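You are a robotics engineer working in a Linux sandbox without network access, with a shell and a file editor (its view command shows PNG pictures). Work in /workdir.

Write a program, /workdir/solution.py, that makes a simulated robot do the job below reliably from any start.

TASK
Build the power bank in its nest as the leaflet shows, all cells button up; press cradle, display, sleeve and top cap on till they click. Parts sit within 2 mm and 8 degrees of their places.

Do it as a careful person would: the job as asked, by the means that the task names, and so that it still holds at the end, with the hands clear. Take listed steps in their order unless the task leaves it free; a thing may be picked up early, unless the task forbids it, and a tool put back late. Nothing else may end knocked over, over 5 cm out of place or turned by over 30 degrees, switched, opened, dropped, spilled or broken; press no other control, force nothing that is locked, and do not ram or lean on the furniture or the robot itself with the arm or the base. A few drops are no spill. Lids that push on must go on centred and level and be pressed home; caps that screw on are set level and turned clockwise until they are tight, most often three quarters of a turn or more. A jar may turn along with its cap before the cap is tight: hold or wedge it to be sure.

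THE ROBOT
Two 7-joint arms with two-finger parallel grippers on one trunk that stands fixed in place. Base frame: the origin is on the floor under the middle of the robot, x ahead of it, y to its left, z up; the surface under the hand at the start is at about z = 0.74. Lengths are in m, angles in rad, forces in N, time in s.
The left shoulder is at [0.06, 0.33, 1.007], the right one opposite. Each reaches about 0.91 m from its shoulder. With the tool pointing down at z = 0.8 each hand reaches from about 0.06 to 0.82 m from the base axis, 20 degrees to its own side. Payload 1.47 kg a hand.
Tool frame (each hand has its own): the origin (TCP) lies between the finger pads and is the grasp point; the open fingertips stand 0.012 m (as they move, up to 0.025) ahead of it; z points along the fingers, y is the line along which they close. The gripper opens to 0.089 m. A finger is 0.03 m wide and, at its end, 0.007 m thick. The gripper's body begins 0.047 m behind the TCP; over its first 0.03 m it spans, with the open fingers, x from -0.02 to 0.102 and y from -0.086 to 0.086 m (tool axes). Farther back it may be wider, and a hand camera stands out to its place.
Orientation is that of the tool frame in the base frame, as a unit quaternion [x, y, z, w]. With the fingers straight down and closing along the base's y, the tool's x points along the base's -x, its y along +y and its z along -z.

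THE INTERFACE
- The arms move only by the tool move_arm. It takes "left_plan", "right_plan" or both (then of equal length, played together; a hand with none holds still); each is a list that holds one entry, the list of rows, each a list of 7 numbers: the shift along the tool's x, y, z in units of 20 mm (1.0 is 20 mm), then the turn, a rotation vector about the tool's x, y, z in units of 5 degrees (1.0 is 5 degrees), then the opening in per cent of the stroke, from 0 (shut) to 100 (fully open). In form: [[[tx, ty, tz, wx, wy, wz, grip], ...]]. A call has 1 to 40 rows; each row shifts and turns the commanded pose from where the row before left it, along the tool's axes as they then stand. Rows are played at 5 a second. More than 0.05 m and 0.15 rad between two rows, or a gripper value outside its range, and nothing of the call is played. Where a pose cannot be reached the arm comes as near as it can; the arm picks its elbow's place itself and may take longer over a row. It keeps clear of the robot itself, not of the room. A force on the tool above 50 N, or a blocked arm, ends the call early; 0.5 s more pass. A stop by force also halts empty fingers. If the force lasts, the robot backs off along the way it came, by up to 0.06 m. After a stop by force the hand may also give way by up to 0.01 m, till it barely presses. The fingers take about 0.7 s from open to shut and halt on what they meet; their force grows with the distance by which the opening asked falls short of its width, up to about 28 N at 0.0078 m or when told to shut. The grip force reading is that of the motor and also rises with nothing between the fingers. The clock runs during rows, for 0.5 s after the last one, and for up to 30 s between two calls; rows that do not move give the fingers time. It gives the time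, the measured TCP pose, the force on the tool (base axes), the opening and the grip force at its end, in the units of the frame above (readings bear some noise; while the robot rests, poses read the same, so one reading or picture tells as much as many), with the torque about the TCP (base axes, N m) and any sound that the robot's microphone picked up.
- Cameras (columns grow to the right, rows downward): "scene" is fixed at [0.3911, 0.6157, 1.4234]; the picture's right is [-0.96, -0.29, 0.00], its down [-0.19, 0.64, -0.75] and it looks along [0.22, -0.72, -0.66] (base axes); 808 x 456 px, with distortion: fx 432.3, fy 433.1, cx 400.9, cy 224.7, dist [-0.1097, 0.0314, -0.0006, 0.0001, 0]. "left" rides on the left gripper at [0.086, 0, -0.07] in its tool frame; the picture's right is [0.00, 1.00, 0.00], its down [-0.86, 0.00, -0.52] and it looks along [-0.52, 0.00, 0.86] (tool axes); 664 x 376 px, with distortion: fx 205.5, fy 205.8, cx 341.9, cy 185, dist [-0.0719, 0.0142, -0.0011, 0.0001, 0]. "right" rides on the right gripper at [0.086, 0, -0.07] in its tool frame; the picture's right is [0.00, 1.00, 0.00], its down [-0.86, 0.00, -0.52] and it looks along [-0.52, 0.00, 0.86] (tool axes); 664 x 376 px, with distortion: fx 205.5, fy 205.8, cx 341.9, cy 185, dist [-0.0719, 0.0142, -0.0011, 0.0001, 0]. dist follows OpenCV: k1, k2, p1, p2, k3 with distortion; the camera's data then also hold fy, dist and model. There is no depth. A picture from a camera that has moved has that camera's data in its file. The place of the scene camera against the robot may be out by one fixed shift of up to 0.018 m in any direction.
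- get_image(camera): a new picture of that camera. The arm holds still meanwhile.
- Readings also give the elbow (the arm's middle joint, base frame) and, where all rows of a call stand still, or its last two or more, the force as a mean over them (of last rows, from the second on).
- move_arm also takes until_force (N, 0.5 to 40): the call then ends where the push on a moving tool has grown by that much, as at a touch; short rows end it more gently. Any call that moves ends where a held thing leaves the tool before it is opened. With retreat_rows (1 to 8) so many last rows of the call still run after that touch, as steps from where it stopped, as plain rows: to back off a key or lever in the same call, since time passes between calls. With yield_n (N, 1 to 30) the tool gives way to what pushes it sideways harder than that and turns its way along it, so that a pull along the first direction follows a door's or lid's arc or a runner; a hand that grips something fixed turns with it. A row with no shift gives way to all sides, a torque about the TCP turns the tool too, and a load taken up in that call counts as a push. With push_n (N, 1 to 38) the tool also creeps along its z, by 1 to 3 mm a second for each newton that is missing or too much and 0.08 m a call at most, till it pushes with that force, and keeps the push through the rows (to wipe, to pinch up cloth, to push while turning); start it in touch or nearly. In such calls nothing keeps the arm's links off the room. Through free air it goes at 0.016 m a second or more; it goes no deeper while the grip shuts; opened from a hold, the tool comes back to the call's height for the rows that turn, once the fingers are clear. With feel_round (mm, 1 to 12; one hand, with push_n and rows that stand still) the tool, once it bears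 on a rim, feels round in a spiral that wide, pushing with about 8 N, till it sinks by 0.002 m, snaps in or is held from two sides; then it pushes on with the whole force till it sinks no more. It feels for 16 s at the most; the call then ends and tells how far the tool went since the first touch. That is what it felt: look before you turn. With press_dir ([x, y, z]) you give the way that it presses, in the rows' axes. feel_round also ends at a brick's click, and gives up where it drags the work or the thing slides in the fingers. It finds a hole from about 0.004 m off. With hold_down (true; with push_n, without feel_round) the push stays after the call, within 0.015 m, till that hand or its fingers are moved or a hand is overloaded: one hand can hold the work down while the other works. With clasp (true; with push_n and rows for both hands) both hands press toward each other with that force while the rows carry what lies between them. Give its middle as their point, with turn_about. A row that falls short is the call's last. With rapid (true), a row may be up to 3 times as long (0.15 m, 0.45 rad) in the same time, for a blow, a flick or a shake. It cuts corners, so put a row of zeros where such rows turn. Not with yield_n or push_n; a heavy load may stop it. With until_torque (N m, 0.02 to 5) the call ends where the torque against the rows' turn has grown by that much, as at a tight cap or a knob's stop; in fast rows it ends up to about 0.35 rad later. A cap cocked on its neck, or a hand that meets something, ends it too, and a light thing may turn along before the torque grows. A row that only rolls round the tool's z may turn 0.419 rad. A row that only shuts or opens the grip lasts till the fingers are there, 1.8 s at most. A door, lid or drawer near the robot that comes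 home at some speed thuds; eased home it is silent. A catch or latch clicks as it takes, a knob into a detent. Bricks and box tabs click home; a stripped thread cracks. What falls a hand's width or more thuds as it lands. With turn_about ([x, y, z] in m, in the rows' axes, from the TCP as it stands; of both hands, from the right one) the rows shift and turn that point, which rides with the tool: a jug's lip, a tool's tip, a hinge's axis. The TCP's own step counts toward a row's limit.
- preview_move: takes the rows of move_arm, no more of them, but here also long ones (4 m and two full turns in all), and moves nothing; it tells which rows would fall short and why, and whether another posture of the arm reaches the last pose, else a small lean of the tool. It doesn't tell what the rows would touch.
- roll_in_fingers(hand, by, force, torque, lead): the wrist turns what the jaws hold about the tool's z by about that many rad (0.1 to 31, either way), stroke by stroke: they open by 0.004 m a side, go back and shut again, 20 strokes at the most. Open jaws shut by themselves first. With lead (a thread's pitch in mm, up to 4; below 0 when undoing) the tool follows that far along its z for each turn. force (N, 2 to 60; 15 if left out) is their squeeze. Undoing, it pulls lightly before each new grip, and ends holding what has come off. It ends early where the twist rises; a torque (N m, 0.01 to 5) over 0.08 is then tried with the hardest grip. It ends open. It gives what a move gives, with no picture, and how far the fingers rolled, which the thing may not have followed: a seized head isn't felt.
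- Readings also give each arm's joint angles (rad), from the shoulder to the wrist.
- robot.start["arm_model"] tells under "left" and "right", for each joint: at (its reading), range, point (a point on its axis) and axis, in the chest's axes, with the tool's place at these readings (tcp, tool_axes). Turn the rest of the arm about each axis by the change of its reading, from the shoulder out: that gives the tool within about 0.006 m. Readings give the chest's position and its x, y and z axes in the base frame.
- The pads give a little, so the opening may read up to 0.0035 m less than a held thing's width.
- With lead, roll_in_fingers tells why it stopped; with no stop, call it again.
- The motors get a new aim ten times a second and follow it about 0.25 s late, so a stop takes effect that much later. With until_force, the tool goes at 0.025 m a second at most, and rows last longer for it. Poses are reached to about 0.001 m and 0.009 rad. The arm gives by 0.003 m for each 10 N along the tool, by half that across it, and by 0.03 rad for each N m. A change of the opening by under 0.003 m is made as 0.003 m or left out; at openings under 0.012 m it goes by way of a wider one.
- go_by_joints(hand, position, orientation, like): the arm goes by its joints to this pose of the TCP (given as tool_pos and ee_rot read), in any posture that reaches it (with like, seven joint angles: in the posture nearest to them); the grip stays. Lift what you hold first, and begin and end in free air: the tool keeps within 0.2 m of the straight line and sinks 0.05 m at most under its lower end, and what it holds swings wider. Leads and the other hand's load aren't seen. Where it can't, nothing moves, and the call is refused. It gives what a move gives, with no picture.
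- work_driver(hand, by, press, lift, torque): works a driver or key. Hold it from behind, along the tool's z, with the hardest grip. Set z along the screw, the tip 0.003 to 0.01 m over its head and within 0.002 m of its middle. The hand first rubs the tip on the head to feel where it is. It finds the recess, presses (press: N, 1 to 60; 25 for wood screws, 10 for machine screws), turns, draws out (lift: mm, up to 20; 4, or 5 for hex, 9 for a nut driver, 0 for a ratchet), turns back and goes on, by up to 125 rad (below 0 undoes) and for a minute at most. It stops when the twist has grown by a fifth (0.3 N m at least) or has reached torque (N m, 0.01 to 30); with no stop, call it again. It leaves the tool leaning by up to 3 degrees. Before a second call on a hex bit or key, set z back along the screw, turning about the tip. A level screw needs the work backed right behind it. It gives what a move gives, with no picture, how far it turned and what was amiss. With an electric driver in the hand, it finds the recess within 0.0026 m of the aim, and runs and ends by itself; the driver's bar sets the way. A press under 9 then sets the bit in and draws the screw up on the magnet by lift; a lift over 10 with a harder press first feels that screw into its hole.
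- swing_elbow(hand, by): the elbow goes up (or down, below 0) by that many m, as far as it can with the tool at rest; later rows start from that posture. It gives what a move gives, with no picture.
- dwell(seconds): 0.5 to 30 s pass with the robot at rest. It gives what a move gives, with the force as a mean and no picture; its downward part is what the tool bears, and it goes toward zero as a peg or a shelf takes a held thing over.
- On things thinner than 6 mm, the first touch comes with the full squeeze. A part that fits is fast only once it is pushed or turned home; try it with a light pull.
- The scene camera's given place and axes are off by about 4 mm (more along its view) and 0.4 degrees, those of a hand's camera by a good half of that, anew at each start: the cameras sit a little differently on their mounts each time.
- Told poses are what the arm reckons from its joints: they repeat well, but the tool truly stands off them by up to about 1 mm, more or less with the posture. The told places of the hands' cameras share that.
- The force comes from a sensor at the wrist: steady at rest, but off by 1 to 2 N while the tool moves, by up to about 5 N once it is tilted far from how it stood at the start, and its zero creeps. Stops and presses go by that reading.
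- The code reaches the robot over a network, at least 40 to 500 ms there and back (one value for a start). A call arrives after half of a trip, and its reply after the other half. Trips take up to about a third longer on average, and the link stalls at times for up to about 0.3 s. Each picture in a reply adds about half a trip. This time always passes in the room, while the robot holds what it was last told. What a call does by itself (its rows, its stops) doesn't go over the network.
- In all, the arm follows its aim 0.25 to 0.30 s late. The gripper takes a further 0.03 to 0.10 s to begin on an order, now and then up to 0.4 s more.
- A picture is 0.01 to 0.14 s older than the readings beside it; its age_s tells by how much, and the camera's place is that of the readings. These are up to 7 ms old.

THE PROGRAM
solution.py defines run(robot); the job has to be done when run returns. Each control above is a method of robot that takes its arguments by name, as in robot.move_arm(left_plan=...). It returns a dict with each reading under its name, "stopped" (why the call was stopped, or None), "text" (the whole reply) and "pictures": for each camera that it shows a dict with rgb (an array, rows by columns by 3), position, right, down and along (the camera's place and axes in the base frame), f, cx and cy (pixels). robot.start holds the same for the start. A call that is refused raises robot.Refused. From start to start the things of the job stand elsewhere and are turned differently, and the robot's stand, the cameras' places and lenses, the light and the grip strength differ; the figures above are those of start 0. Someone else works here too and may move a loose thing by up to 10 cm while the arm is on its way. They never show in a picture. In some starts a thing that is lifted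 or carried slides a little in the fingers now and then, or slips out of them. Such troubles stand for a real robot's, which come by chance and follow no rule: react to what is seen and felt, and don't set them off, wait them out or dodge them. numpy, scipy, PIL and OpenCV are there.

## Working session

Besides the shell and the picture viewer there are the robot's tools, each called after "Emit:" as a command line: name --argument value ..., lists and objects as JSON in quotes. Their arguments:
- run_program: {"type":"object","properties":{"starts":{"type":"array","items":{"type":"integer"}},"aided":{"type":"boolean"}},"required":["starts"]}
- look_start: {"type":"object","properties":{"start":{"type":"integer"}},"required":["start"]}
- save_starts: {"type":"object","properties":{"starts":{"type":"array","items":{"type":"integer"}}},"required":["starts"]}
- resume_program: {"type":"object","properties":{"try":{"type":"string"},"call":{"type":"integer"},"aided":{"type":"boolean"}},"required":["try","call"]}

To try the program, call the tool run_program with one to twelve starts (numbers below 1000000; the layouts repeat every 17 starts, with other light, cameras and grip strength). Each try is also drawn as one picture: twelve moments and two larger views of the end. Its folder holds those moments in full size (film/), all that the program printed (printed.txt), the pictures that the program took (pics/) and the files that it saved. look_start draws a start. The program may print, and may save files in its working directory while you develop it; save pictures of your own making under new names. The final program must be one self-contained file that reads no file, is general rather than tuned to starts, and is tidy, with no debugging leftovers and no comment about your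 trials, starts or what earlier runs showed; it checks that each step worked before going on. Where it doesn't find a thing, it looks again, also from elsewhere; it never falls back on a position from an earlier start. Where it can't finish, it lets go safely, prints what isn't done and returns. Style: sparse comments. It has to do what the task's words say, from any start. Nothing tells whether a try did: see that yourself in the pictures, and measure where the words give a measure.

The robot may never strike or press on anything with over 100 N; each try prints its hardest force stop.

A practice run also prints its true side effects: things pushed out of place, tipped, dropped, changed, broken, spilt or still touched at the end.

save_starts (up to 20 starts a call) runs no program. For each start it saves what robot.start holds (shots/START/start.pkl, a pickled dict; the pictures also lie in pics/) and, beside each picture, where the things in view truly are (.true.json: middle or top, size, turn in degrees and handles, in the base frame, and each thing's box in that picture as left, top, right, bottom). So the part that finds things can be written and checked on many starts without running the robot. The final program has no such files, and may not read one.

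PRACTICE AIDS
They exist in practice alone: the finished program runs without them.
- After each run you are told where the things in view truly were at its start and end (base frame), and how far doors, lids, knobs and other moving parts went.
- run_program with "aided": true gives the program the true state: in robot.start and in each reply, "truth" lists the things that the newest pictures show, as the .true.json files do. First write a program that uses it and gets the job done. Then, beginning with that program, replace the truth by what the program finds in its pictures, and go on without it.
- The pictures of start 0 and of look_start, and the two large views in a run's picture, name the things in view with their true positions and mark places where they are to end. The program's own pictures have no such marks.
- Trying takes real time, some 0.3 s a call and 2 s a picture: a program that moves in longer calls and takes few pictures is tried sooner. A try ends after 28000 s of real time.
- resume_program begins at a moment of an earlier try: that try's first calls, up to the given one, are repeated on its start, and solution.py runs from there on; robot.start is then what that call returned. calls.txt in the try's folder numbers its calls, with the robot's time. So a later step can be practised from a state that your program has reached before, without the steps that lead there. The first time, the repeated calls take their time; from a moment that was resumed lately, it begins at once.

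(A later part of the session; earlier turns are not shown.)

```bash
cd /workdir && cat src/e_arm.py src/f_find.py
```

```text
# ---------------------------------------------------------------- one arm

CAMERA = shift(0.086, 0, -0.07) @ spin('y', -31.13) @ spin('z', 90)


class Chain:
    """An arm's kinematics, solved with the elbow straight above the line from shoulder to wrist."""

    def __init__(self, start, hand):
        model = start['arm_model'][hand]
        chest = pose(start['chest position'], np.array(start['chest axes']).T)
        self.zero, self.limits = np.array(model['at']), np.array(model['range'])
        self.points = apply(chest, model['point'])
        self.axes = np.array([unit(chest[:3, :3] @ axis) for axis in model['axis']])
        self.tool = chest @ pose(model['tcp'], np.array(model['tool_axes']).T)
        self.shoulder = self.points[0]

    def forward(self, joints):
        turns = Rotation.from_rotvec(self.axes * (joints - self.zero)[:, None]).as_matrix()
        T, points, axes = np.eye(4), [], []
        for turn, point, axis in zip(turns, self.points, self.axes):
            points.append(T[:3, :3] @ point + T[:3, 3])
            axes.append(T[:3, :3] @ axis)
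            T = T @ pose(point - turn @ point, turn)
        return T @ self.tool, np.array(points), np.array(axes)

    def solve(self, T, stretch=0.0):
        """Joint angles for this tool pose, or None if it is not comfortably in reach."""
        wrist = T[:3, 3] - 0.247 * T[:3, 2] - self.shoulder
        if not 0.2 < norm(wrist) < 0.725 + stretch:
            return None
        joints = np.array([np.arctan2(wrist[1], wrist[0]) * np.sign(self.axes[0, 2]), 0.2, 0, 1.9, 0, 1.1, 0])
        now, _, axes = self.forward(joints)
        joints[6] = np.radians(yaw_of(inv(now) @ T)) * np.sign(axes[6] @ now[:3, 2])
        free = [0, 1, 3, 4, 5, 6]
        for _ in range(30):
            now, points, axes = self.forward(joints)
            error = np.r_[T[:3, 3] - now[:3, 3], 0.3 * rotvec(T @ inv(now))]
            if norm(error) < 2e-4:
                joints[6] = wrap(joints[6], 2 * np.pi)
                room = min(*(joints - self.limits[:, 0]), *(self.limits[:, 1] - joints), 2.4 - abs(joints[4]),
                           joints[5] + 0.05, 10 * (0.66 - norm(points[5] - self.shoulder)))
                return joints if room > 0.2 - 10 * stretch else None
            jacobian = np.vstack([np.cross(axes, now[:3, 3] - points).T, 0.3 * axes.T])[:, free]
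            step = jacobian.T @ np.linalg.solve(jacobian @ jacobian.T + 5e-5 * np.eye(6), error)
            joints[free] += step * min(1, 0.5 / np.abs(step).max())
        return None

    def within_reach(self, T):
        inward = unit((self.shoulder - T[:3, 3]) * (1, 1, 0))
        nearer = (pose(inward * way) @ T for way in np.arange(0, 0.1, 0.01))
        return next((pulled for pulled in nearer if self.solve(raised(pulled, 0.01)) is not None), T)


class Arm:
    """`aim` is the pose that the robot was last told, `load` the thing in the hand, `held` its pose there and
    `bias` what makes this arm's readings agree with the other's."""

    def __init__(self, robot, hand):
        self.robot, self.hand = robot, hand
        self.side = 1 if hand == 'left' else -1
        self.chain = Chain(robot.start, hand)
        self.mount, self.bias = CAMERA, np.zeros(3)
        self.clicks, self.load, self.held, self.width = 0, None, None, 0.0
        self.read(robot.start)
        self.aim, self.jaws = self.T.copy(), min(self.opening, STROKE)

    def read(self, reply):
        hand = self.hand
        self.T = pose(self.bias + reply[hand + '_tool_pos'], Rotation.from_quat(reply[hand + '_ee_rot']).as_matrix())
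        self.joints = np.array(reply[hand + '_joint angles'])
        self.force = np.array(reply[hand + '_contact_force'])
        self.opening = reply[hand + '_opening']
        self.stopped = reply['stopped'] or ''
        self.clicks += len(re.findall('click|snap', reply['text']))

    def rebase(self, offset):
        self.bias, self.T, self.aim = self.bias + offset, pose(offset) @ self.T, pose(offset) @ self.aim

    def check_hold(self):
        if self.load and ('left the tool' in self.stopped or self.opening < max(0.4 * self.width, self.width - 0.006)):
            thing, self.load = self.load, None
            thing.T, thing.lost = self.T @ self.held, True
            raise Trouble(f'the {thing.kind.name} slipped out of the fingers')

    def play(self, poses, **options):
        """One call of move_arm through these poses."""
        poses = [self.aim] + poses
        steps = [inv(a) @ b for a, b in zip(poses, poses[1:])]
        rows = [[*(s[:3, 3] / 0.02).tolist(), *(rotvec(s) / np.radians(5)).tolist(), 100 * self.jaws / STROKE]
                for s in steps]
        self.read(self.robot.move_arm(**{self.hand + '_plan': [np.round(rows, 6).tolist()]}, **options))
        self.aim = poses[-1].copy()
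        if "row's line" in self.stopped:
            row = int(re.search(r'row (\d+)', self.stopped)[1])
            self.aim, way = poses[row].copy(), poses[row][:3, 3] - poses[row - 1][:3, 3]
            self.aim[:3, 3] += way * (way @ (self.T[:3, 3] - self.aim[:3, 3])) / (way @ way + 1e-14)
        lag = offsets(inv(self.aim) @ self.T)
        adrift = norm(self.force) < 2 and (norm(lag[:3]) > 5 or norm(lag[3:]) > 1.7)
        if adrift or 'push_n' in options or self.stopped and "row's line" not in self.stopped:
            self.aim = self.T.copy()
        self.check_hold()

    def move(self, *stations, jaws=None, stride=0.03, **options):
        """Sets the jaws, then goes straight from station to station; tells whether it got there."""
        poses = []
        if jaws is not None:
            self.jaws, poses = float(np.clip(jaws, 0, STROKE)), [self.aim] * 2
        for start, end in zip((self.aim, *stations), stations):
            way, turn = end[:3, 3] - start[:3, 3], rotvec(inv(start) @ end)
            n = max(1, int(np.ceil(max(norm(way) / stride, norm(turn) / 0.12))))
            poses += [pose(way * i / n) @ start @ twist(np.r_[0, 0, 0, turn * i / n]) for i in range(1, n + 1)]
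        for i in range(0, len(poses), 40):
            self.play(poses[i:i + 40], **options)
            if self.stopped:
                break
        return not self.stopped

    def go(self, *stations, **options):
        if not self.move(*stations, **options):
            raise Trouble(f'the {self.hand} arm was stopped: {self.stopped}')

    def by_joints(self, T, joints):
        try:
            self.read(self.robot.go_by_joints(hand=self.hand, position=(T[:3, 3] - self.bias).tolist(),
                                              orientation=Rotation.from_matrix(T[:3, :3]).as_quat().tolist(),
                                              like=joints.tolist()))
        except self.robot.Refused:
            return self.go(T)
        self.aim = T.copy() if norm(T[:3, 3] - self.T[:3, 3]) < 3 * MM and not self.stopped else self.T.copy()
        self.check_hold()
        if self.stopped:
            raise Trouble(f'the {self.hand} arm was stopped: {self.stopped}')

    def feel(self):
        self.play([self.aim] * 2, push_n=4, feel_round=2.5, press_dir=(-self.aim[2, :3]).tolist())

    def push(self, force, floor):
        """Presses down till a click, this force or this height, leaning against the way in which the arm gives."""
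        clicks, idle = self.clicks, self.force.clip(-0.5, 0.5)
        out = unit((self.T[:3, 3] - self.chain.shoulder) * (1, 1, 0))
        lean = Rotation.from_rotvec(-0.004 * np.cross(out, UP)).as_matrix()
        for _ in range(12):
            way = -4 * (UP + 0.3 * out) + 0.25 * (self.force - idle) * (1, 1, 0)
            self.move(pose(self.aim[:3, 3] + way * MM, lean @ self.aim[:3, :3]))
            log('  push', (self.T[:3, 3] - (0, 0, floor)) / MM, round(180 - tilt_of(self.T), 1), self.force, self.clicks - clicks, self.stopped)
            if self.stopped or self.clicks > clicks or self.force[2] > force or self.T[2, 3] < floor:
                break
        self.move(self.T, stride=0.012)

    def look(self):
        data = self.robot.get_image(camera=self.hand)['pictures'][self.hand]
        axes = Rotation.from_matrix(np.array([data['right'], data['down'], data['along']]).T).as_matrix()
        return Picture(data, pose(self.T[:3, 3], axes @ CAMERA[:3, :3].T), self.mount, self.opening)


# ---------------------------------------------------------------- finding things

GRID = 2 * MM
AREA = np.dstack(np.meshgrid(np.arange(0.26, 0.88, GRID), np.arange(-0.54, 0.54, GRID)))


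def ramp(value, zero, one):
    return np.clip((value - zero) / (one - zero), 0, 1)


def tones(colours):
    """How much each pixel looks like the named materials; the colours are balanced on the green mat."""
    total = colours.clip(0).sum(-1) + 0.03
    r, g, b = np.moveaxis((colours.clip(0) + 0.01) / total[..., None], -1, 0)
    glow, grey = np.log(total), ramp(np.maximum(np.maximum(r, g), b), 0.48, 0.41)
    return dict(mat=ramp(g, 0.45, 0.5), teal=ramp((b - r) / g, 0.34, 0.42) * ramp(g - b, 0.05, 0.12),
                red=ramp(r - g, 0.2, 0.4) * ramp(b, 0.27, 0.22), warm=ramp(r - b, 0.08, 0.2) * ramp(g - b, 0.02, 0.07),
                pink=ramp(r - g, 0.08, 0.16) * ramp(b - g, -0.02, 0.02), blue=ramp(b, 0.42, 0.5), grey=grey,
                pale=grey * ramp(glow, 0.6, 1.2), dark=grey * ramp(glow, 0.6, 0.1), dim=grey * ramp(glow, 2.2, 0.6),
                black=ramp(g, 0.5, 0.44) * ramp(glow, -0.8, -1.4), glow=glow, green=4 * g)


class Thing:
    def __init__(self, kind, T):
        self.kind, self.T, self.lost = kind, T, False

    @property
    def middle(self):
        return apply(self.T, self.kind.shape.middle)

    @property
    def top(self):
        return np.r_[self.middle[:2], apply(self.T, self.kind.shape.corners)[:, 2].max()]


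@functools.cache
def dots(kind):
    """Points spread over a kind's faces."""
    points = []
    for a, b, c, d in kind.shape.quads:
        u, v = (np.linspace(0, 1, min(int(norm(side) / (1.5 * MM)) + 2, 90)) for side in (b - a, d - a))
        u, v = u[:, None, None], v[:, None]
        points.append(((1 - v) * (a + u * (b - a)) + v * (d + u * (c - d))).reshape(-1, 3))
    points = np.concatenate(points)
    points = points[np.argsort(-np.abs(points - kind.shape.middle).sum(1))]
    return points[np.unique(np.round(points / (3.5 * MM)), axis=0, return_index=True)[1]]


def quads_of(things):
    return np.concatenate([np.zeros((0, 4, 3))] + [apply(thing.T, thing.kind.shape.quads) for thing in things])


class View:
    """What a picture shows apart from the hand and the things that are known already."""

    def __init__(self, picture, known):
        light = blur(picture.light, 0.7)
        green = (light[..., 1] > 2 * light[..., 0]) & (light[..., 1] > 1.3 * light[..., 2])
        if green.mean() > 0.04:
            self.colours = light * np.float32([0.137, 0.55, 0.31]) / np.median(light[green], 0)
        else:
            self.colours = light * 0.8 / np.median(light[:len(light) // 2], (0, 1))
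        self.picture = picture
        quads = apply(inv(picture.frame), np.concatenate([picture.hand, quads_of(known)]))
        self.near = cv2.dilate(rasterize(quads, 200, 450, 250, 900, 500)[1].astype(np.float32), np.ones((5, 5)))

    def at(self, points):
        """Tones at these points, and how well they are seen."""
        rays = apply(inv(self.picture.frame), points)
        colours, inside = self.picture.sample(rays, self.colours)
        depth = np.maximum(rays[..., 2], 1e-3)
        spots = (rays[..., :2] / depth[..., None] * 200 + (450, 250)).astype(np.float32)
        inside &= cv2.remap(self.near, spots, None, cv2.INTER_NEAREST) * (depth + 3 * MM) < 1
        return tones(colours), (inside * (0.25 / np.linalg.norm(rays, axis=-1)) ** 6).astype(np.float32)


def slice_through(views, z):
    """Tones and edge directions on a surface of height z, averaged over the views."""
    sums, total = {}, 0.003
    for view in views:
        seen, weight = view.at(np.dstack([AREA, np.broadcast_to(z, AREA.shape[:2])]))
        weight = cv2.erode(weight, np.ones((3, 3)))
        slopes = [cv2.Sobel(seen[name], -1, 1, 0) + 1j * cv2.Sobel(seen[name], -1, 0, 1) for name in ('glow', 'green')]
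        edge = sum(s * s for s in slopes) / (sum(np.abs(s) ** 2 for s in slopes) + 0.1)
        for name, value in dict(seen, cos=edge.real, sin=edge.imag).items():
            sums[name] = sums.get(name, 0) + value * weight
        total = total + weight
    return {name: (value / total).astype(np.float32) for name, value in sums.items()}


def peaks(score, count, spacing):
    score = score.copy()
    for _ in range(count):
        row, column = np.unravel_index(score.argmax(), score.shape)
        if score[row, column] < 0.15:
            return
        yield row, column
        cv2.circle(score, (int(column), int(row)), int(spacing / GRID), 0, -1)


def outline_scores(layers, kind, size):
    """For each spot, how well an oblong of that size and the kind's tone suits, and at which turn."""
    n = int(norm(size[:2]) / 2 / GRID) + 5
    spots = (np.arange(-n, n + 1) + 1j * np.arange(-n, n + 1)[:, None]) * GRID
    best, turn = np.zeros(layers['glow'].shape, np.float32), np.zeros(layers['glow'].shape)
    padded = [fft.next_fast_len(side + 2 * n, True) for side in best.shape]
    spectra = {name: fft.rfft2(layers[name], padded) for name in (kind.tone, 'cos', 'sin')}

    def mean(name, kernel, weights):
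        product = spectra[name] * fft.rfft2((kernel / weights.sum()).astype(np.float32), padded)
        return fft.irfft2(product, padded)[n:n + best.shape[0], n:n + best.shape[1]]

    for yaw in np.arange(0, 180, 5 if n > 15 else 15):
        local = spots * np.exp(-1j * np.radians(yaw))
        x, y = np.abs(local.real) - size[0] / 2, np.abs(local.imag) - size[1] / 2
        out = np.maximum(x, y)
        rim, inner, outer = np.exp(-(out / GRID) ** 2), out < -GRID / 2, (out > GRID) & (out < 4 * GRID)
        facing = rim * np.where(x > y, 1, -1) * np.exp(2j * np.radians(yaw))
        inside = mean(kind.tone, inner, inner)
        edges = mean('cos', facing.real, rim) + mean('sin', facing.imag, rim)
        score = np.minimum(inside / kind.share, 1) ** 2 * (edges + 0.5 * (inside - mean(kind.tone, outer, outer)))
        turn[score > best] = yaw
        best = np.maximum(best, score)
    return best, turn


class Bench:
    """The table with its mat, the leaflet and everything that has been found on it."""

    def __init__(self, pictures):
        self.table, self.things, self.stands, self.decoys = 0.74, [], [], []
        views = [View(picture, []) for picture in pictures]
        green = slice_through(views, self.table + MAT)['mat'] > 0.5
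        outlines, _ = cv2.findContours(cv2.morphologyEx(green.astype(np.uint8), cv2.MORPH_CLOSE, np.ones((5, 5))),
                                       cv2.RETR_EXTERNAL, cv2.CHAIN_APPROX_NONE)
        rim = AREA[0, 0] + max(outlines, key=cv2.contourArea)[:, 0] * GRID
        middle = (rim.min(0) + rim.max(0)) / 2
        self.mat = np.array([[self.commonest(rim[side * (rim[:, i] - middle[i]) > 0, i]) for i in (0, 1)] for side in (-1, 1)])
        self.leaflet = self.find_leaflet(slice_through(views, self.table))

    @staticmethod
    def commonest(values):
        return values[np.argmax((np.abs(values - values[:, None]) < GRID / 2).sum(1))]

    def find_leaflet(self, layers):
        """The leaflet's foot is the long step from dull to bright behind the mat."""
        glow, green = layers['glow'], layers['mat']
        step = (np.roll(glow, -1, 1) - np.roll(glow, 1, 1)).clip(-0.4, 0.4) * (1 - np.roll(green, 2, 1))
        step[np.abs(AREA[..., 0] - self.mat[1, 0] - 0.03) > 0.05] = 0
        best = (-1, None)
        for yaw in np.arange(-10, 10.1, 0.5):
            line = np.zeros((211, 41), np.float32)
            line[np.arange(211), np.round(20 - (np.arange(211) - 105) * np.tan(np.radians(yaw))).astype(int)] = 1
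            score = cv2.filter2D(step, -1, line, borderType=cv2.BORDER_CONSTANT)
            if score.max() > best[0]:
                best = score.max(), shift(*AREA.reshape(-1, 2)[score.argmax()], self.table) @ spin('z', yaw)
        return Thing(LEAFLET, best[1])

    def ground(self, xy, soft=1e-6, margin=0.0):
        inside = np.minimum(xy - self.mat[0], self.mat[1] - xy).min(-1) + margin
        return self.table + MAT * ramp(inside, -soft, soft)

    def settled(self, kind, T):
        """T made level and put on the ground, if it nearly is."""
        level = levelled(T)
        corners = apply(level, kind.shape.corners)
        gap = corners[:, 2].min() - self.ground(apply(level, kind.shape.middle)[:2])
        gap -= STAND * (kind in ON_STANDS and gap > STAND / 2)
        return raised(level, -gap) if np.abs(level[2, :3]).max() > 0.999999 and abs(gap) < 3.5 * MM else T

    def ceiling(self, carried):
        """The height above which the way is free."""
        tops = [thing.top[2] for thing in self.things if thing is not carried and not thing.lost]
        return max(tops + [self.table + MAT + CELL.size[2]]) + 0.02

    def has_room_for(self, tool):
        """Whether the hand keeps to the table's width."""
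        return np.abs(gripper_corners(tool, STROKE / 2)[:, 1] - self.mat[:, 1].mean()).max() < 0.52

    def all(self, kind):
        return [thing for thing in self.things if thing.kind is kind]

    def missing(self):
        return [kind for kind in KINDS if len(self.all(kind)) < kind.count]

    def outline_guesses(self, kind, rests, views):
        size = np.abs(rests[0][:3, :3]) @ kind.size
        ground = self.ground(AREA, max(size[:2]) / 2)
        layers = slice_through(views, ground + (kind.level if rests is UPRIGHT else size[2]))
        score, turn = outline_scores(layers, kind, size)
        turns = (0, 90) if kind is SLEEVE and rests is not UPRIGHT else (0, 180) if kind.period == 360 else (0,)
        for spot in peaks(score, 5, min(size[:2]) / 2 + 0.008):
            middle = shift(*AREA[spot], ground[spot] + size[2] / 2)
            yield (score[spot] * (1 if rests is kind.rests[0] else 0.85),
                   [middle @ spin('z', turn[spot] + yaw) @ rest @ pose(-kind.shape.middle)
                    for yaw in turns for rest in rests])

    def cell_guesses(self, views):
        """Teal spots near the ground, each with the rod through it that is teal in all views."""
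        ground = self.ground(AREA, 0.005)
        score = blur(slice_through(views, ground + 0.012)['teal'] ** 2
                     + 0.5 * slice_through(views, ground + 0.04)['teal'] ** 2, 2.5)
        turns = np.array([spin('z', yaw) @ spin('y', tilt) for tilt in range(0, 91, 15)
                          for yaw in (range(0, 360, 15) if tilt else [0])])
        probes = [(x, y, z) for z in (-26, -13, 0, 13, 26) for x, y in circle(0, 0, 4.5, 4)]
        probes = np.array(probes + [(x, y, 32) for x, y in circle(0, 0, 4.5, 4)]) * MM
        shifts = np.array(list(itertools.product(range(-30, 31, 3), range(-30, 31, 3), [0]))) * MM
        axes = turns[:, :3, 2]
        for spot in peaks(score, 4, 0.014):
            foot = np.r_[AREA[spot], ground[spot]]
            middles = foot + shifts[:, None] + np.outer(0.0325 * axes[:, 2] + 0.009 * np.hypot(*axes[:, :2].T), UP)
            near = np.linalg.norm(np.cross(middles - foot - 0.012 * UP, axes), axis=2) < 0.007 + 0.007 * axes[:, 2] ** 50
            middles, chosen = middles[near], turns[np.nonzero(near)[1]]
            seen = [view.at(middles[:, None] + probes @ chosen[:, :3, :3].transpose(0, 2, 1)) for view in views]
            teal, pale = (sum(tone[name] * w ** 0.3 for tone, w in seen) / (sum(w ** 0.3 for _, w in seen) + 0.1)
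                          for name in ('teal', 'pale'))
            stance, teal = np.digitize(chosen[:, 2, 2], (0.01, 0.99)), teal[:, :-4].mean(1)
            worth = teal * (1 + 0.7 * pale[:, -4:].mean(1) * (stance == 2))
            best = [i for i in (np.argmax(worth * (stance == k)) for k in range(3)) if worth[i] > worth.max() - 0.2]
            yield teal.max(), [pose(middles[i]) @ chosen[i] @ flip @ pose(-CELL.shape.middle)
                               for i in best for flip in UPRIGHT + FLIPPED]

    def guesses(self, kind, views, hard, hunches):
        """Likely places, each as a measure of its promise and some poses."""
        for thing in hunches:
            seen = [view.at(thing.middle + 0.6 * (apply(thing.T, dots(kind))[None] - thing.middle)) for view in views]
            share = sum((tone[kind.tone] * w).sum() for tone, w in seen) / (sum(w.sum() for _, w in seen) + 1e-3)
            if share > 0.4 * kind.share:
                yield 0.9, [thing.T]
        around = circle(0, 0, min(0.011, kind.size.max() / 6), 6) if hard else []
        for rests in kind.rests[:None if hard else 1]:
            for hint, poses in self.cell_guesses(views) if kind is CELL else self.outline_guesses(kind, rests, views):
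                yield hint, [shift(x, y) @ T for x, y in [(0, 0)] + around for T in poses]

    def lies_flat(self, kind, T):
        corners = apply(T, kind.shape.corners)
        return np.ptp(self.ground(corners[:, :2], 2 * MM)) == 0 and np.abs(T[2, :3]).max() > 0.9999

    def examine(self, kind, poses, views):
        """The best fit from these poses in the nearest views, kept level where the ground is."""
        corners = apply(poses[0], kind.shape.middle + 0.7 * (kind.shape.corners - kind.shape.middle))
        worth = [view.at(corners[None])[1].mean() for view in views]
        pictures = [views[i].picture for i in np.argsort(worth)[::-1][:3] if worth[i] > 0.05 * max(worth)]
        zooms, cover = (0.5, 1.0) if kind.size.max() > 0.05 else (1.0,), quads_of(self.things)

        def attempt(T, pictures, zooms, rounds):
            rise, lean = (5 if kind in ON_STANDS else 1, 0.5) if self.lies_flat(kind, T) else (4, 8)
            return fit(kind.shape, T, pictures, (5, 5, rise, lean, lean, 8), zooms, cover, rounds)

        if len(poses) > 4:
            rough = sorted((attempt(T, pictures[:2], zooms[:1], 4) for T in poses), key=lambda match: -match.score)
            poses = [match.T for match in rough[:3]]
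        return best_of(attempt(T, pictures, zooms, 8) for T in poses)

    def search(self, kind, pictures, hard, hunches=()):
        """Adds the things of this kind that are missing and show in the pictures."""
        hunches = iter([thing for thing in hunches if thing.kind is kind])
        while kind in self.missing():
            views, best = [View(picture, self.things + [self.leaflet]) for picture in pictures], (0, None)
            for hint, poses in self.guesses(kind, views, hard, hunches):
                if 0.9 * hint < best[0]:
                    continue
                match = self.examine(kind, poses, views)
                thing = Thing(kind, self.settled(kind, match.T))
                doubt = 0.15 * sum(d.kind is kind and norm(d.middle - thing.middle) < 0.008 for d in self.decoys)
                taken = any(norm(other.middle - thing.middle) < 0.008 for other in self.all(kind))
                log('  found', kind.name, 'hard' * hard, round(float(hint), 2), round(float(match.score), 2), thing.middle / MM, round(tilt_of(thing.T)), quiet=not hard)
                if match.score > kind.good - 0.08 * hard and hint * (match.score - doubt) > best[0] and not taken:
                    best = hint * (match.score - doubt), thing
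                    if kind.count > 1 and match.score > 0.55:
                        break
            if not best[1]:
                return
            self.things.append(best[1])

    def search_all(self, pictures, hunches=()):
        """First looks for everything as it usually lies, then harder for what is left, and for what fell."""
        fallen = [thing.kind for thing in hunches if thing.lost and len(thing.kind.rests) > 1]
        for hard, kind in itertools.product((False, True), KINDS):
            if hard or kind not in fallen:
                self.search(kind, pictures, hard, hunches)
```

```bash
cd /workdir && cat src/g_plan.py
```

```text
# ---------------------------------------------------------------- choosing grasps

PITCHES = (0, 10, 20, 30, 45, 60, 90, 120, 135, 150, 180)
SIDES, ENDS, ALL_ROUND = np.eye(4), spin('z', 90), [spin('z', yaw) for yaw in range(0, 180, 15)]

# Where the jaws may close along y (mm): frame, half length, lowest and highest z, width, depth of a good bite, cost.
PINCHES = {
    PLATE: [(shift(x * PITCH * MM), 1, 2.9, 3.5, 29.1, 0.6, 4 * abs(x)) for x in (-1, 0, 1)]
           + [(ENDS, 1, 2.9, 3.5, 69.9, 0.6, 3)],
    CRADLE: [(SIDES, 41, 0, 28, 42.3, 12, 0), (ENDS, 21, 0, 28, 83, 12, 4)],
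    CELL: [(frame, 0, 0, 64.2, 18.4, 12, 0) for frame in ALL_ROUND],
    SPACER: [(SIDES, 41, 0, 10.4, 42.3, 8, 0), (ENDS, 20, 0, 10.4, 83, 8, 4)],
    BAR: [(SIDES, 7, 1, 7.6, 2.1, 4.8, 0), (ENDS, 5, -2, 1.2, 78.3, 3.2, 15)],
    BOARD: [(SIDES, 38, -4, 1.7, 36.8, 5.7, 0), (shift(-0.026), 7, 4, 11.8, 22.7, 7, 9)],
    DISPLAY: [(SIDES, 12, 0, 9.5, 14, 6, 0), (ENDS, 7, 0, 9.5, 24, 6, 0.2)],
    BUTTON: [(frame, 0, 0, 10, 8.7, 6.5, 0) for frame in ALL_ROUND],
    SLEEVE: [(SIDES, 43, 0, 82, 46.8, 20, 0), (shift(z=0.041) @ spin('x', 90), 43, -23, 23, 82, 15, 4)]
            + [(shift(x) @ ENDS, 22, 0, 82, 1.8, 9, 30) for x in (-0.0429, 0.0429)],
    CAP: [(SIDES, 43, 4, 13, 46.8, 7, 0)],
}


@functools.cache
def holds(kind):
    """Ways to hold a kind: tool poses in its frame, jaw widths, and costs that favour a deep, central bite."""
    found = []
    for frame, half, low, high, width, depth, price in PINCHES[kind]:
        x, z = (a.ravel() for a in np.meshgrid(np.arange(-half, half + 0.1), np.arange(high, low - 0.2, -0.1)))
        wanted = ((np.abs(x) < 14.5) & (z > high - depth)).sum()
        for pitch in {wrap(sign * p) for p in PITCHES for sign in (-1, 1)}:
            turn = downward((0, 0, 0), 0, pitch)
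            across, along = x * turn[0, 0] + z * turn[2, 0], x * turn[0, 2] + z * turn[2, 2]
            for middle in high * turn[2, 0] + np.arange(-100, 101, 4):
                under = np.flatnonzero(np.abs(across - middle) < (14.5 if half else 12.5))
                under = under[np.argsort(along[under])]
                for bite in (1, 0.7, 0.45):
                    touched = under[:int(bite * wanted)]
                    if len(touched) == int(bite * wanted):
                        cost = (price + 8 * (1 - bite) ** 2 + (x[touched].mean() / 12) ** 2
                                + ((across[touched].mean() - middle) / 12) ** 2)
                        tool = frame @ turn @ shift(middle * MM, 0, along[touched[-1]] * MM - tip_ahead(width * MM))
                        found += [(tool @ flip, width * MM, cost) for flip in (np.eye(4), np.diag([-1, -1, 1, 1]))]
    return [np.array(column) for column in zip(*found)]


@functools.cache
def gripper_boxes(opening):
    """Lowest and highest corners of boxes round the gripper, in the tool's frame."""
    y, tip = opening / 2 / MM, tip_ahead(opening) / MM
    jaw = [(16, y, y + 7, -38, 0), (8, y + 7, y + 14.2, -48, -7.8), (16, y + 2, y + 19, -55, -38),
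           (16, y + 2, y + 31, -75, -43), (16, 13, y + 42, -80, -52)]
    boxes = [((-x, min(s * y0, s * y1), tip + z0), (x, max(s * y0, s * y1), tip + z1))
             for x, y0, y1, z0, z1 in jaw for s in (-1, 1)]
    boxes += [((-22, -50, -77), (22, 50, -47)), ((-62, -50, -290), (68, 50, -75)), ((68, -22, -110), (118, 22, -58))]
    return np.array(boxes) * MM


def gripper_corners(tool, opening):
    return apply(tool, gripper_boxes(opening)[:, list(itertools.product((0, 1), repeat=3)), range(3)].reshape(-1, 3))


def clearance(tool, opening, points):
    boxes = gripper_boxes(opening)
    points = apply(inv(tool), points)
    points = points[((points > boxes.min((0, 1)) - 0.02) & (points < boxes.max((0, 1)) + 0.02)).all(1)][:, None]
    outside = np.maximum(boxes[:, 0] - points, points - boxes[:, 1]).clip(0)
    return np.sqrt(np.einsum('ijk,ijk->ij', outside, outside).min(initial=0.02 ** 2))


def backed_off(tool, opening, kind, T):
    """The tool drawn back along its fingers until they are over the thing at T."""
    tips = gripper_corners(tool, opening)[:16, 2].min()
    return tool @ shift(z=(apply(T, kind.shape.corners)[:, 2].max() + 0.007 - tips) / tool[2, 2])


Grasp = collections.namedtuple('Grasp', 'cost arm hold width opening goal')


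class Planner:
    """Chooses how to take a thing that lies at T."""

    def __init__(self, bench, arms, thing, T=None):
        self.bench, self.arms, self.thing, self.kind = bench, arms, thing, thing.kind
        self.T, self.ceiling, self.strains = thing.T if T is None else T, bench.ceiling(thing), {}
        self.points = np.concatenate([apply(other.T, dots(other.kind))
                                      for other in bench.things + [bench.leaflet] if other is not thing])

    def crowding(self, T, hold, opening, least):
        """Cost of the gripper's way to the thing at T; infinite if it comes nearer to anything than `least`."""
        tool = T @ hold
        corners, away = gripper_corners(tool, opening), backed_off(tool, opening, self.kind, T)
        floor = (corners[:, 2] - self.bench.ground(corners[:, :2], margin=0.012)).min()
        if floor < 0.4 * MM or not self.bench.has_room_for(away) or clearance(hold, opening, dots(self.kind)) < 1.2 * MM:
            return np.inf
        points, room = self.points[np.abs(self.points - tool[:3, 3] + 0.08 * tool[:3, 2]).max(1) < 0.22], np.inf
        for stage in (tool, (tool + away) / 2, away, raised(away, 0.025)):
            room = min(room, clearance(stage, opening, points))
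            if room < least:
                return np.inf
        return 4 * ramp(room, 6 * least, 0) ** 2 + 2 * ramp(floor, 3 * MM, 0) ** 2

    def strain(self, arm, T, hold):
        """Cost of the arm's posture at a hold, and high enough over it to carry the thing."""
        tool = T @ hold
        key = arm, *np.round(tool[:3] * (20, 20, 20, 100)).flat
        if key not in self.strains:
            rise = self.ceiling - apply(T, self.kind.shape.corners)[:, 2].min()
            across = -arm.side * (tool[1, 3] - 0.1 * tool[1, 2])
            joints = arm.chain.solve(raised(tool, max(rise, 0) + 0.015)) if across < 0.17 else None
            self.strains[key] = np.inf if joints is None or arm.chain.solve(tool) is None else (
                0.5 * (joints[6] / 2) ** 4 + 0.1 * joints[6] ** 2 + 0.3 * joints[4] ** 2 + ramp(across, -0.15, 0.15))
        return self.strains[key]

    def best(self, goals, drop=0.0):
        """A cheap grasp that brings the thing to one of the goals, which all have the same side up."""
        best, (poses, widths, costs) = Grasp(np.inf, *[None] * 5), holds(self.kind)
        for place, scale in zip([self.T] + goals, (22, 18)):
            lean = np.degrees(np.arccos(np.clip(-poses[:, :3, 2] @ place[2, :3], -1, 1)))
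            costs = np.where((lean < 52) & (np.abs(poses[:, :3, 1] @ place[2, :3]) < 0.7),
                             costs + (lean / scale) ** 2, np.inf)
        for tried, i in enumerate(np.argsort(costs)[:1500]):
            if costs[i] + 0.7 + tried / 400 >= best.cost:
                break
            hold, width = poses[i], widths[i]
            if costs[i] + 0.3 + min(self.strain(arm, self.T, hold) for arm in self.arms) >= best.cost:
                continue
            squeeze, opening = min((self.crowding(self.T, hold, opening, 1.5 * MM) + extra, opening) for opening, extra
                                   in ((min(width + 0.011, STROKE), 0), (min(width + 0.005, STROKE), 0.7)))
            for goal in goals if costs[i] + squeeze < best.cost else ():
                strains = [self.strain(arm, self.T, hold) + self.strain(arm, goal, hold) for arm in self.arms]
                cost = costs[i] + squeeze + min(strains)
                cost += self.crowding(raised(goal, drop), hold, width + 0.004, 0.4 * MM) if cost < best.cost else 0
                if cost < best.cost:
                    best = Grasp(cost, self.arms[np.argmin(strains)], hold, width, opening, goal)
        return best if best.arm else None

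    def free_places(self, rest):
        """Poses on bare parts of the mat that are easy to reach, with the given side up."""
        size = np.abs(rest[:3, :3]) @ self.kind.size
        if not self.kind.period and abs(rest[2, 2]) < 0.1:
            size[2] = self.kind.size[0]
        radius = norm(size[:2]) / 2
        spots = np.array(list(itertools.product(*(np.arange(a + radius + 0.005, b - radius, 0.01)
                                                  for a, b in self.bench.mat.T))))
        room = cKDTree(np.concatenate([self.points] + self.bench.stands)[:, :2]).query(spots)[0] - radius
        worth = np.minimum(room, 0.04) - 0.1 * np.linalg.norm(spots - (0.52, self.T[1, 3] / 2), axis=1)
        worth[(room < 0.008) | (spots[:, 0] > 0.69)] = -np.inf
        places = []
        while len(places) < 36 and worth.max() > -np.inf:
            spot = spots[worth.argmax()]
            worth[np.linalg.norm(spots - spot, axis=1) < 0.06] = -np.inf
            middle = shift(*spot, self.bench.table + MAT + size[2] / 2)
            places += [middle @ spin('z', yaw) @ rest @ pose(-self.kind.shape.middle) for yaw in range(0, 360, 30)]
        return places

    def stand_up(self):
        return self.best(self.free_places(np.eye(4)))

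    def lay_down(self):
        """A grasp that lays the thing where it can be stood up from."""
        rests = [spin('x', 90) @ spin('z', yaw) for yaw in range(0, 360, 90 if self.kind.period else 30)]
        for rest in sorted(rests, key=lambda rest: -rest[2, :3] @ self.T[2, :3])[:4] * (self.kind not in ON_STANDS):
            places = self.free_places(rest)
            while places and (grasp := self.best(places)):
                if Planner(self.bench, self.arms, self.thing, grasp.goal).stand_up():
                    return grasp
                places = [T for T in places if norm(rotvec(inv(T) @ grasp.goal)) > 0.8]
        return None
```

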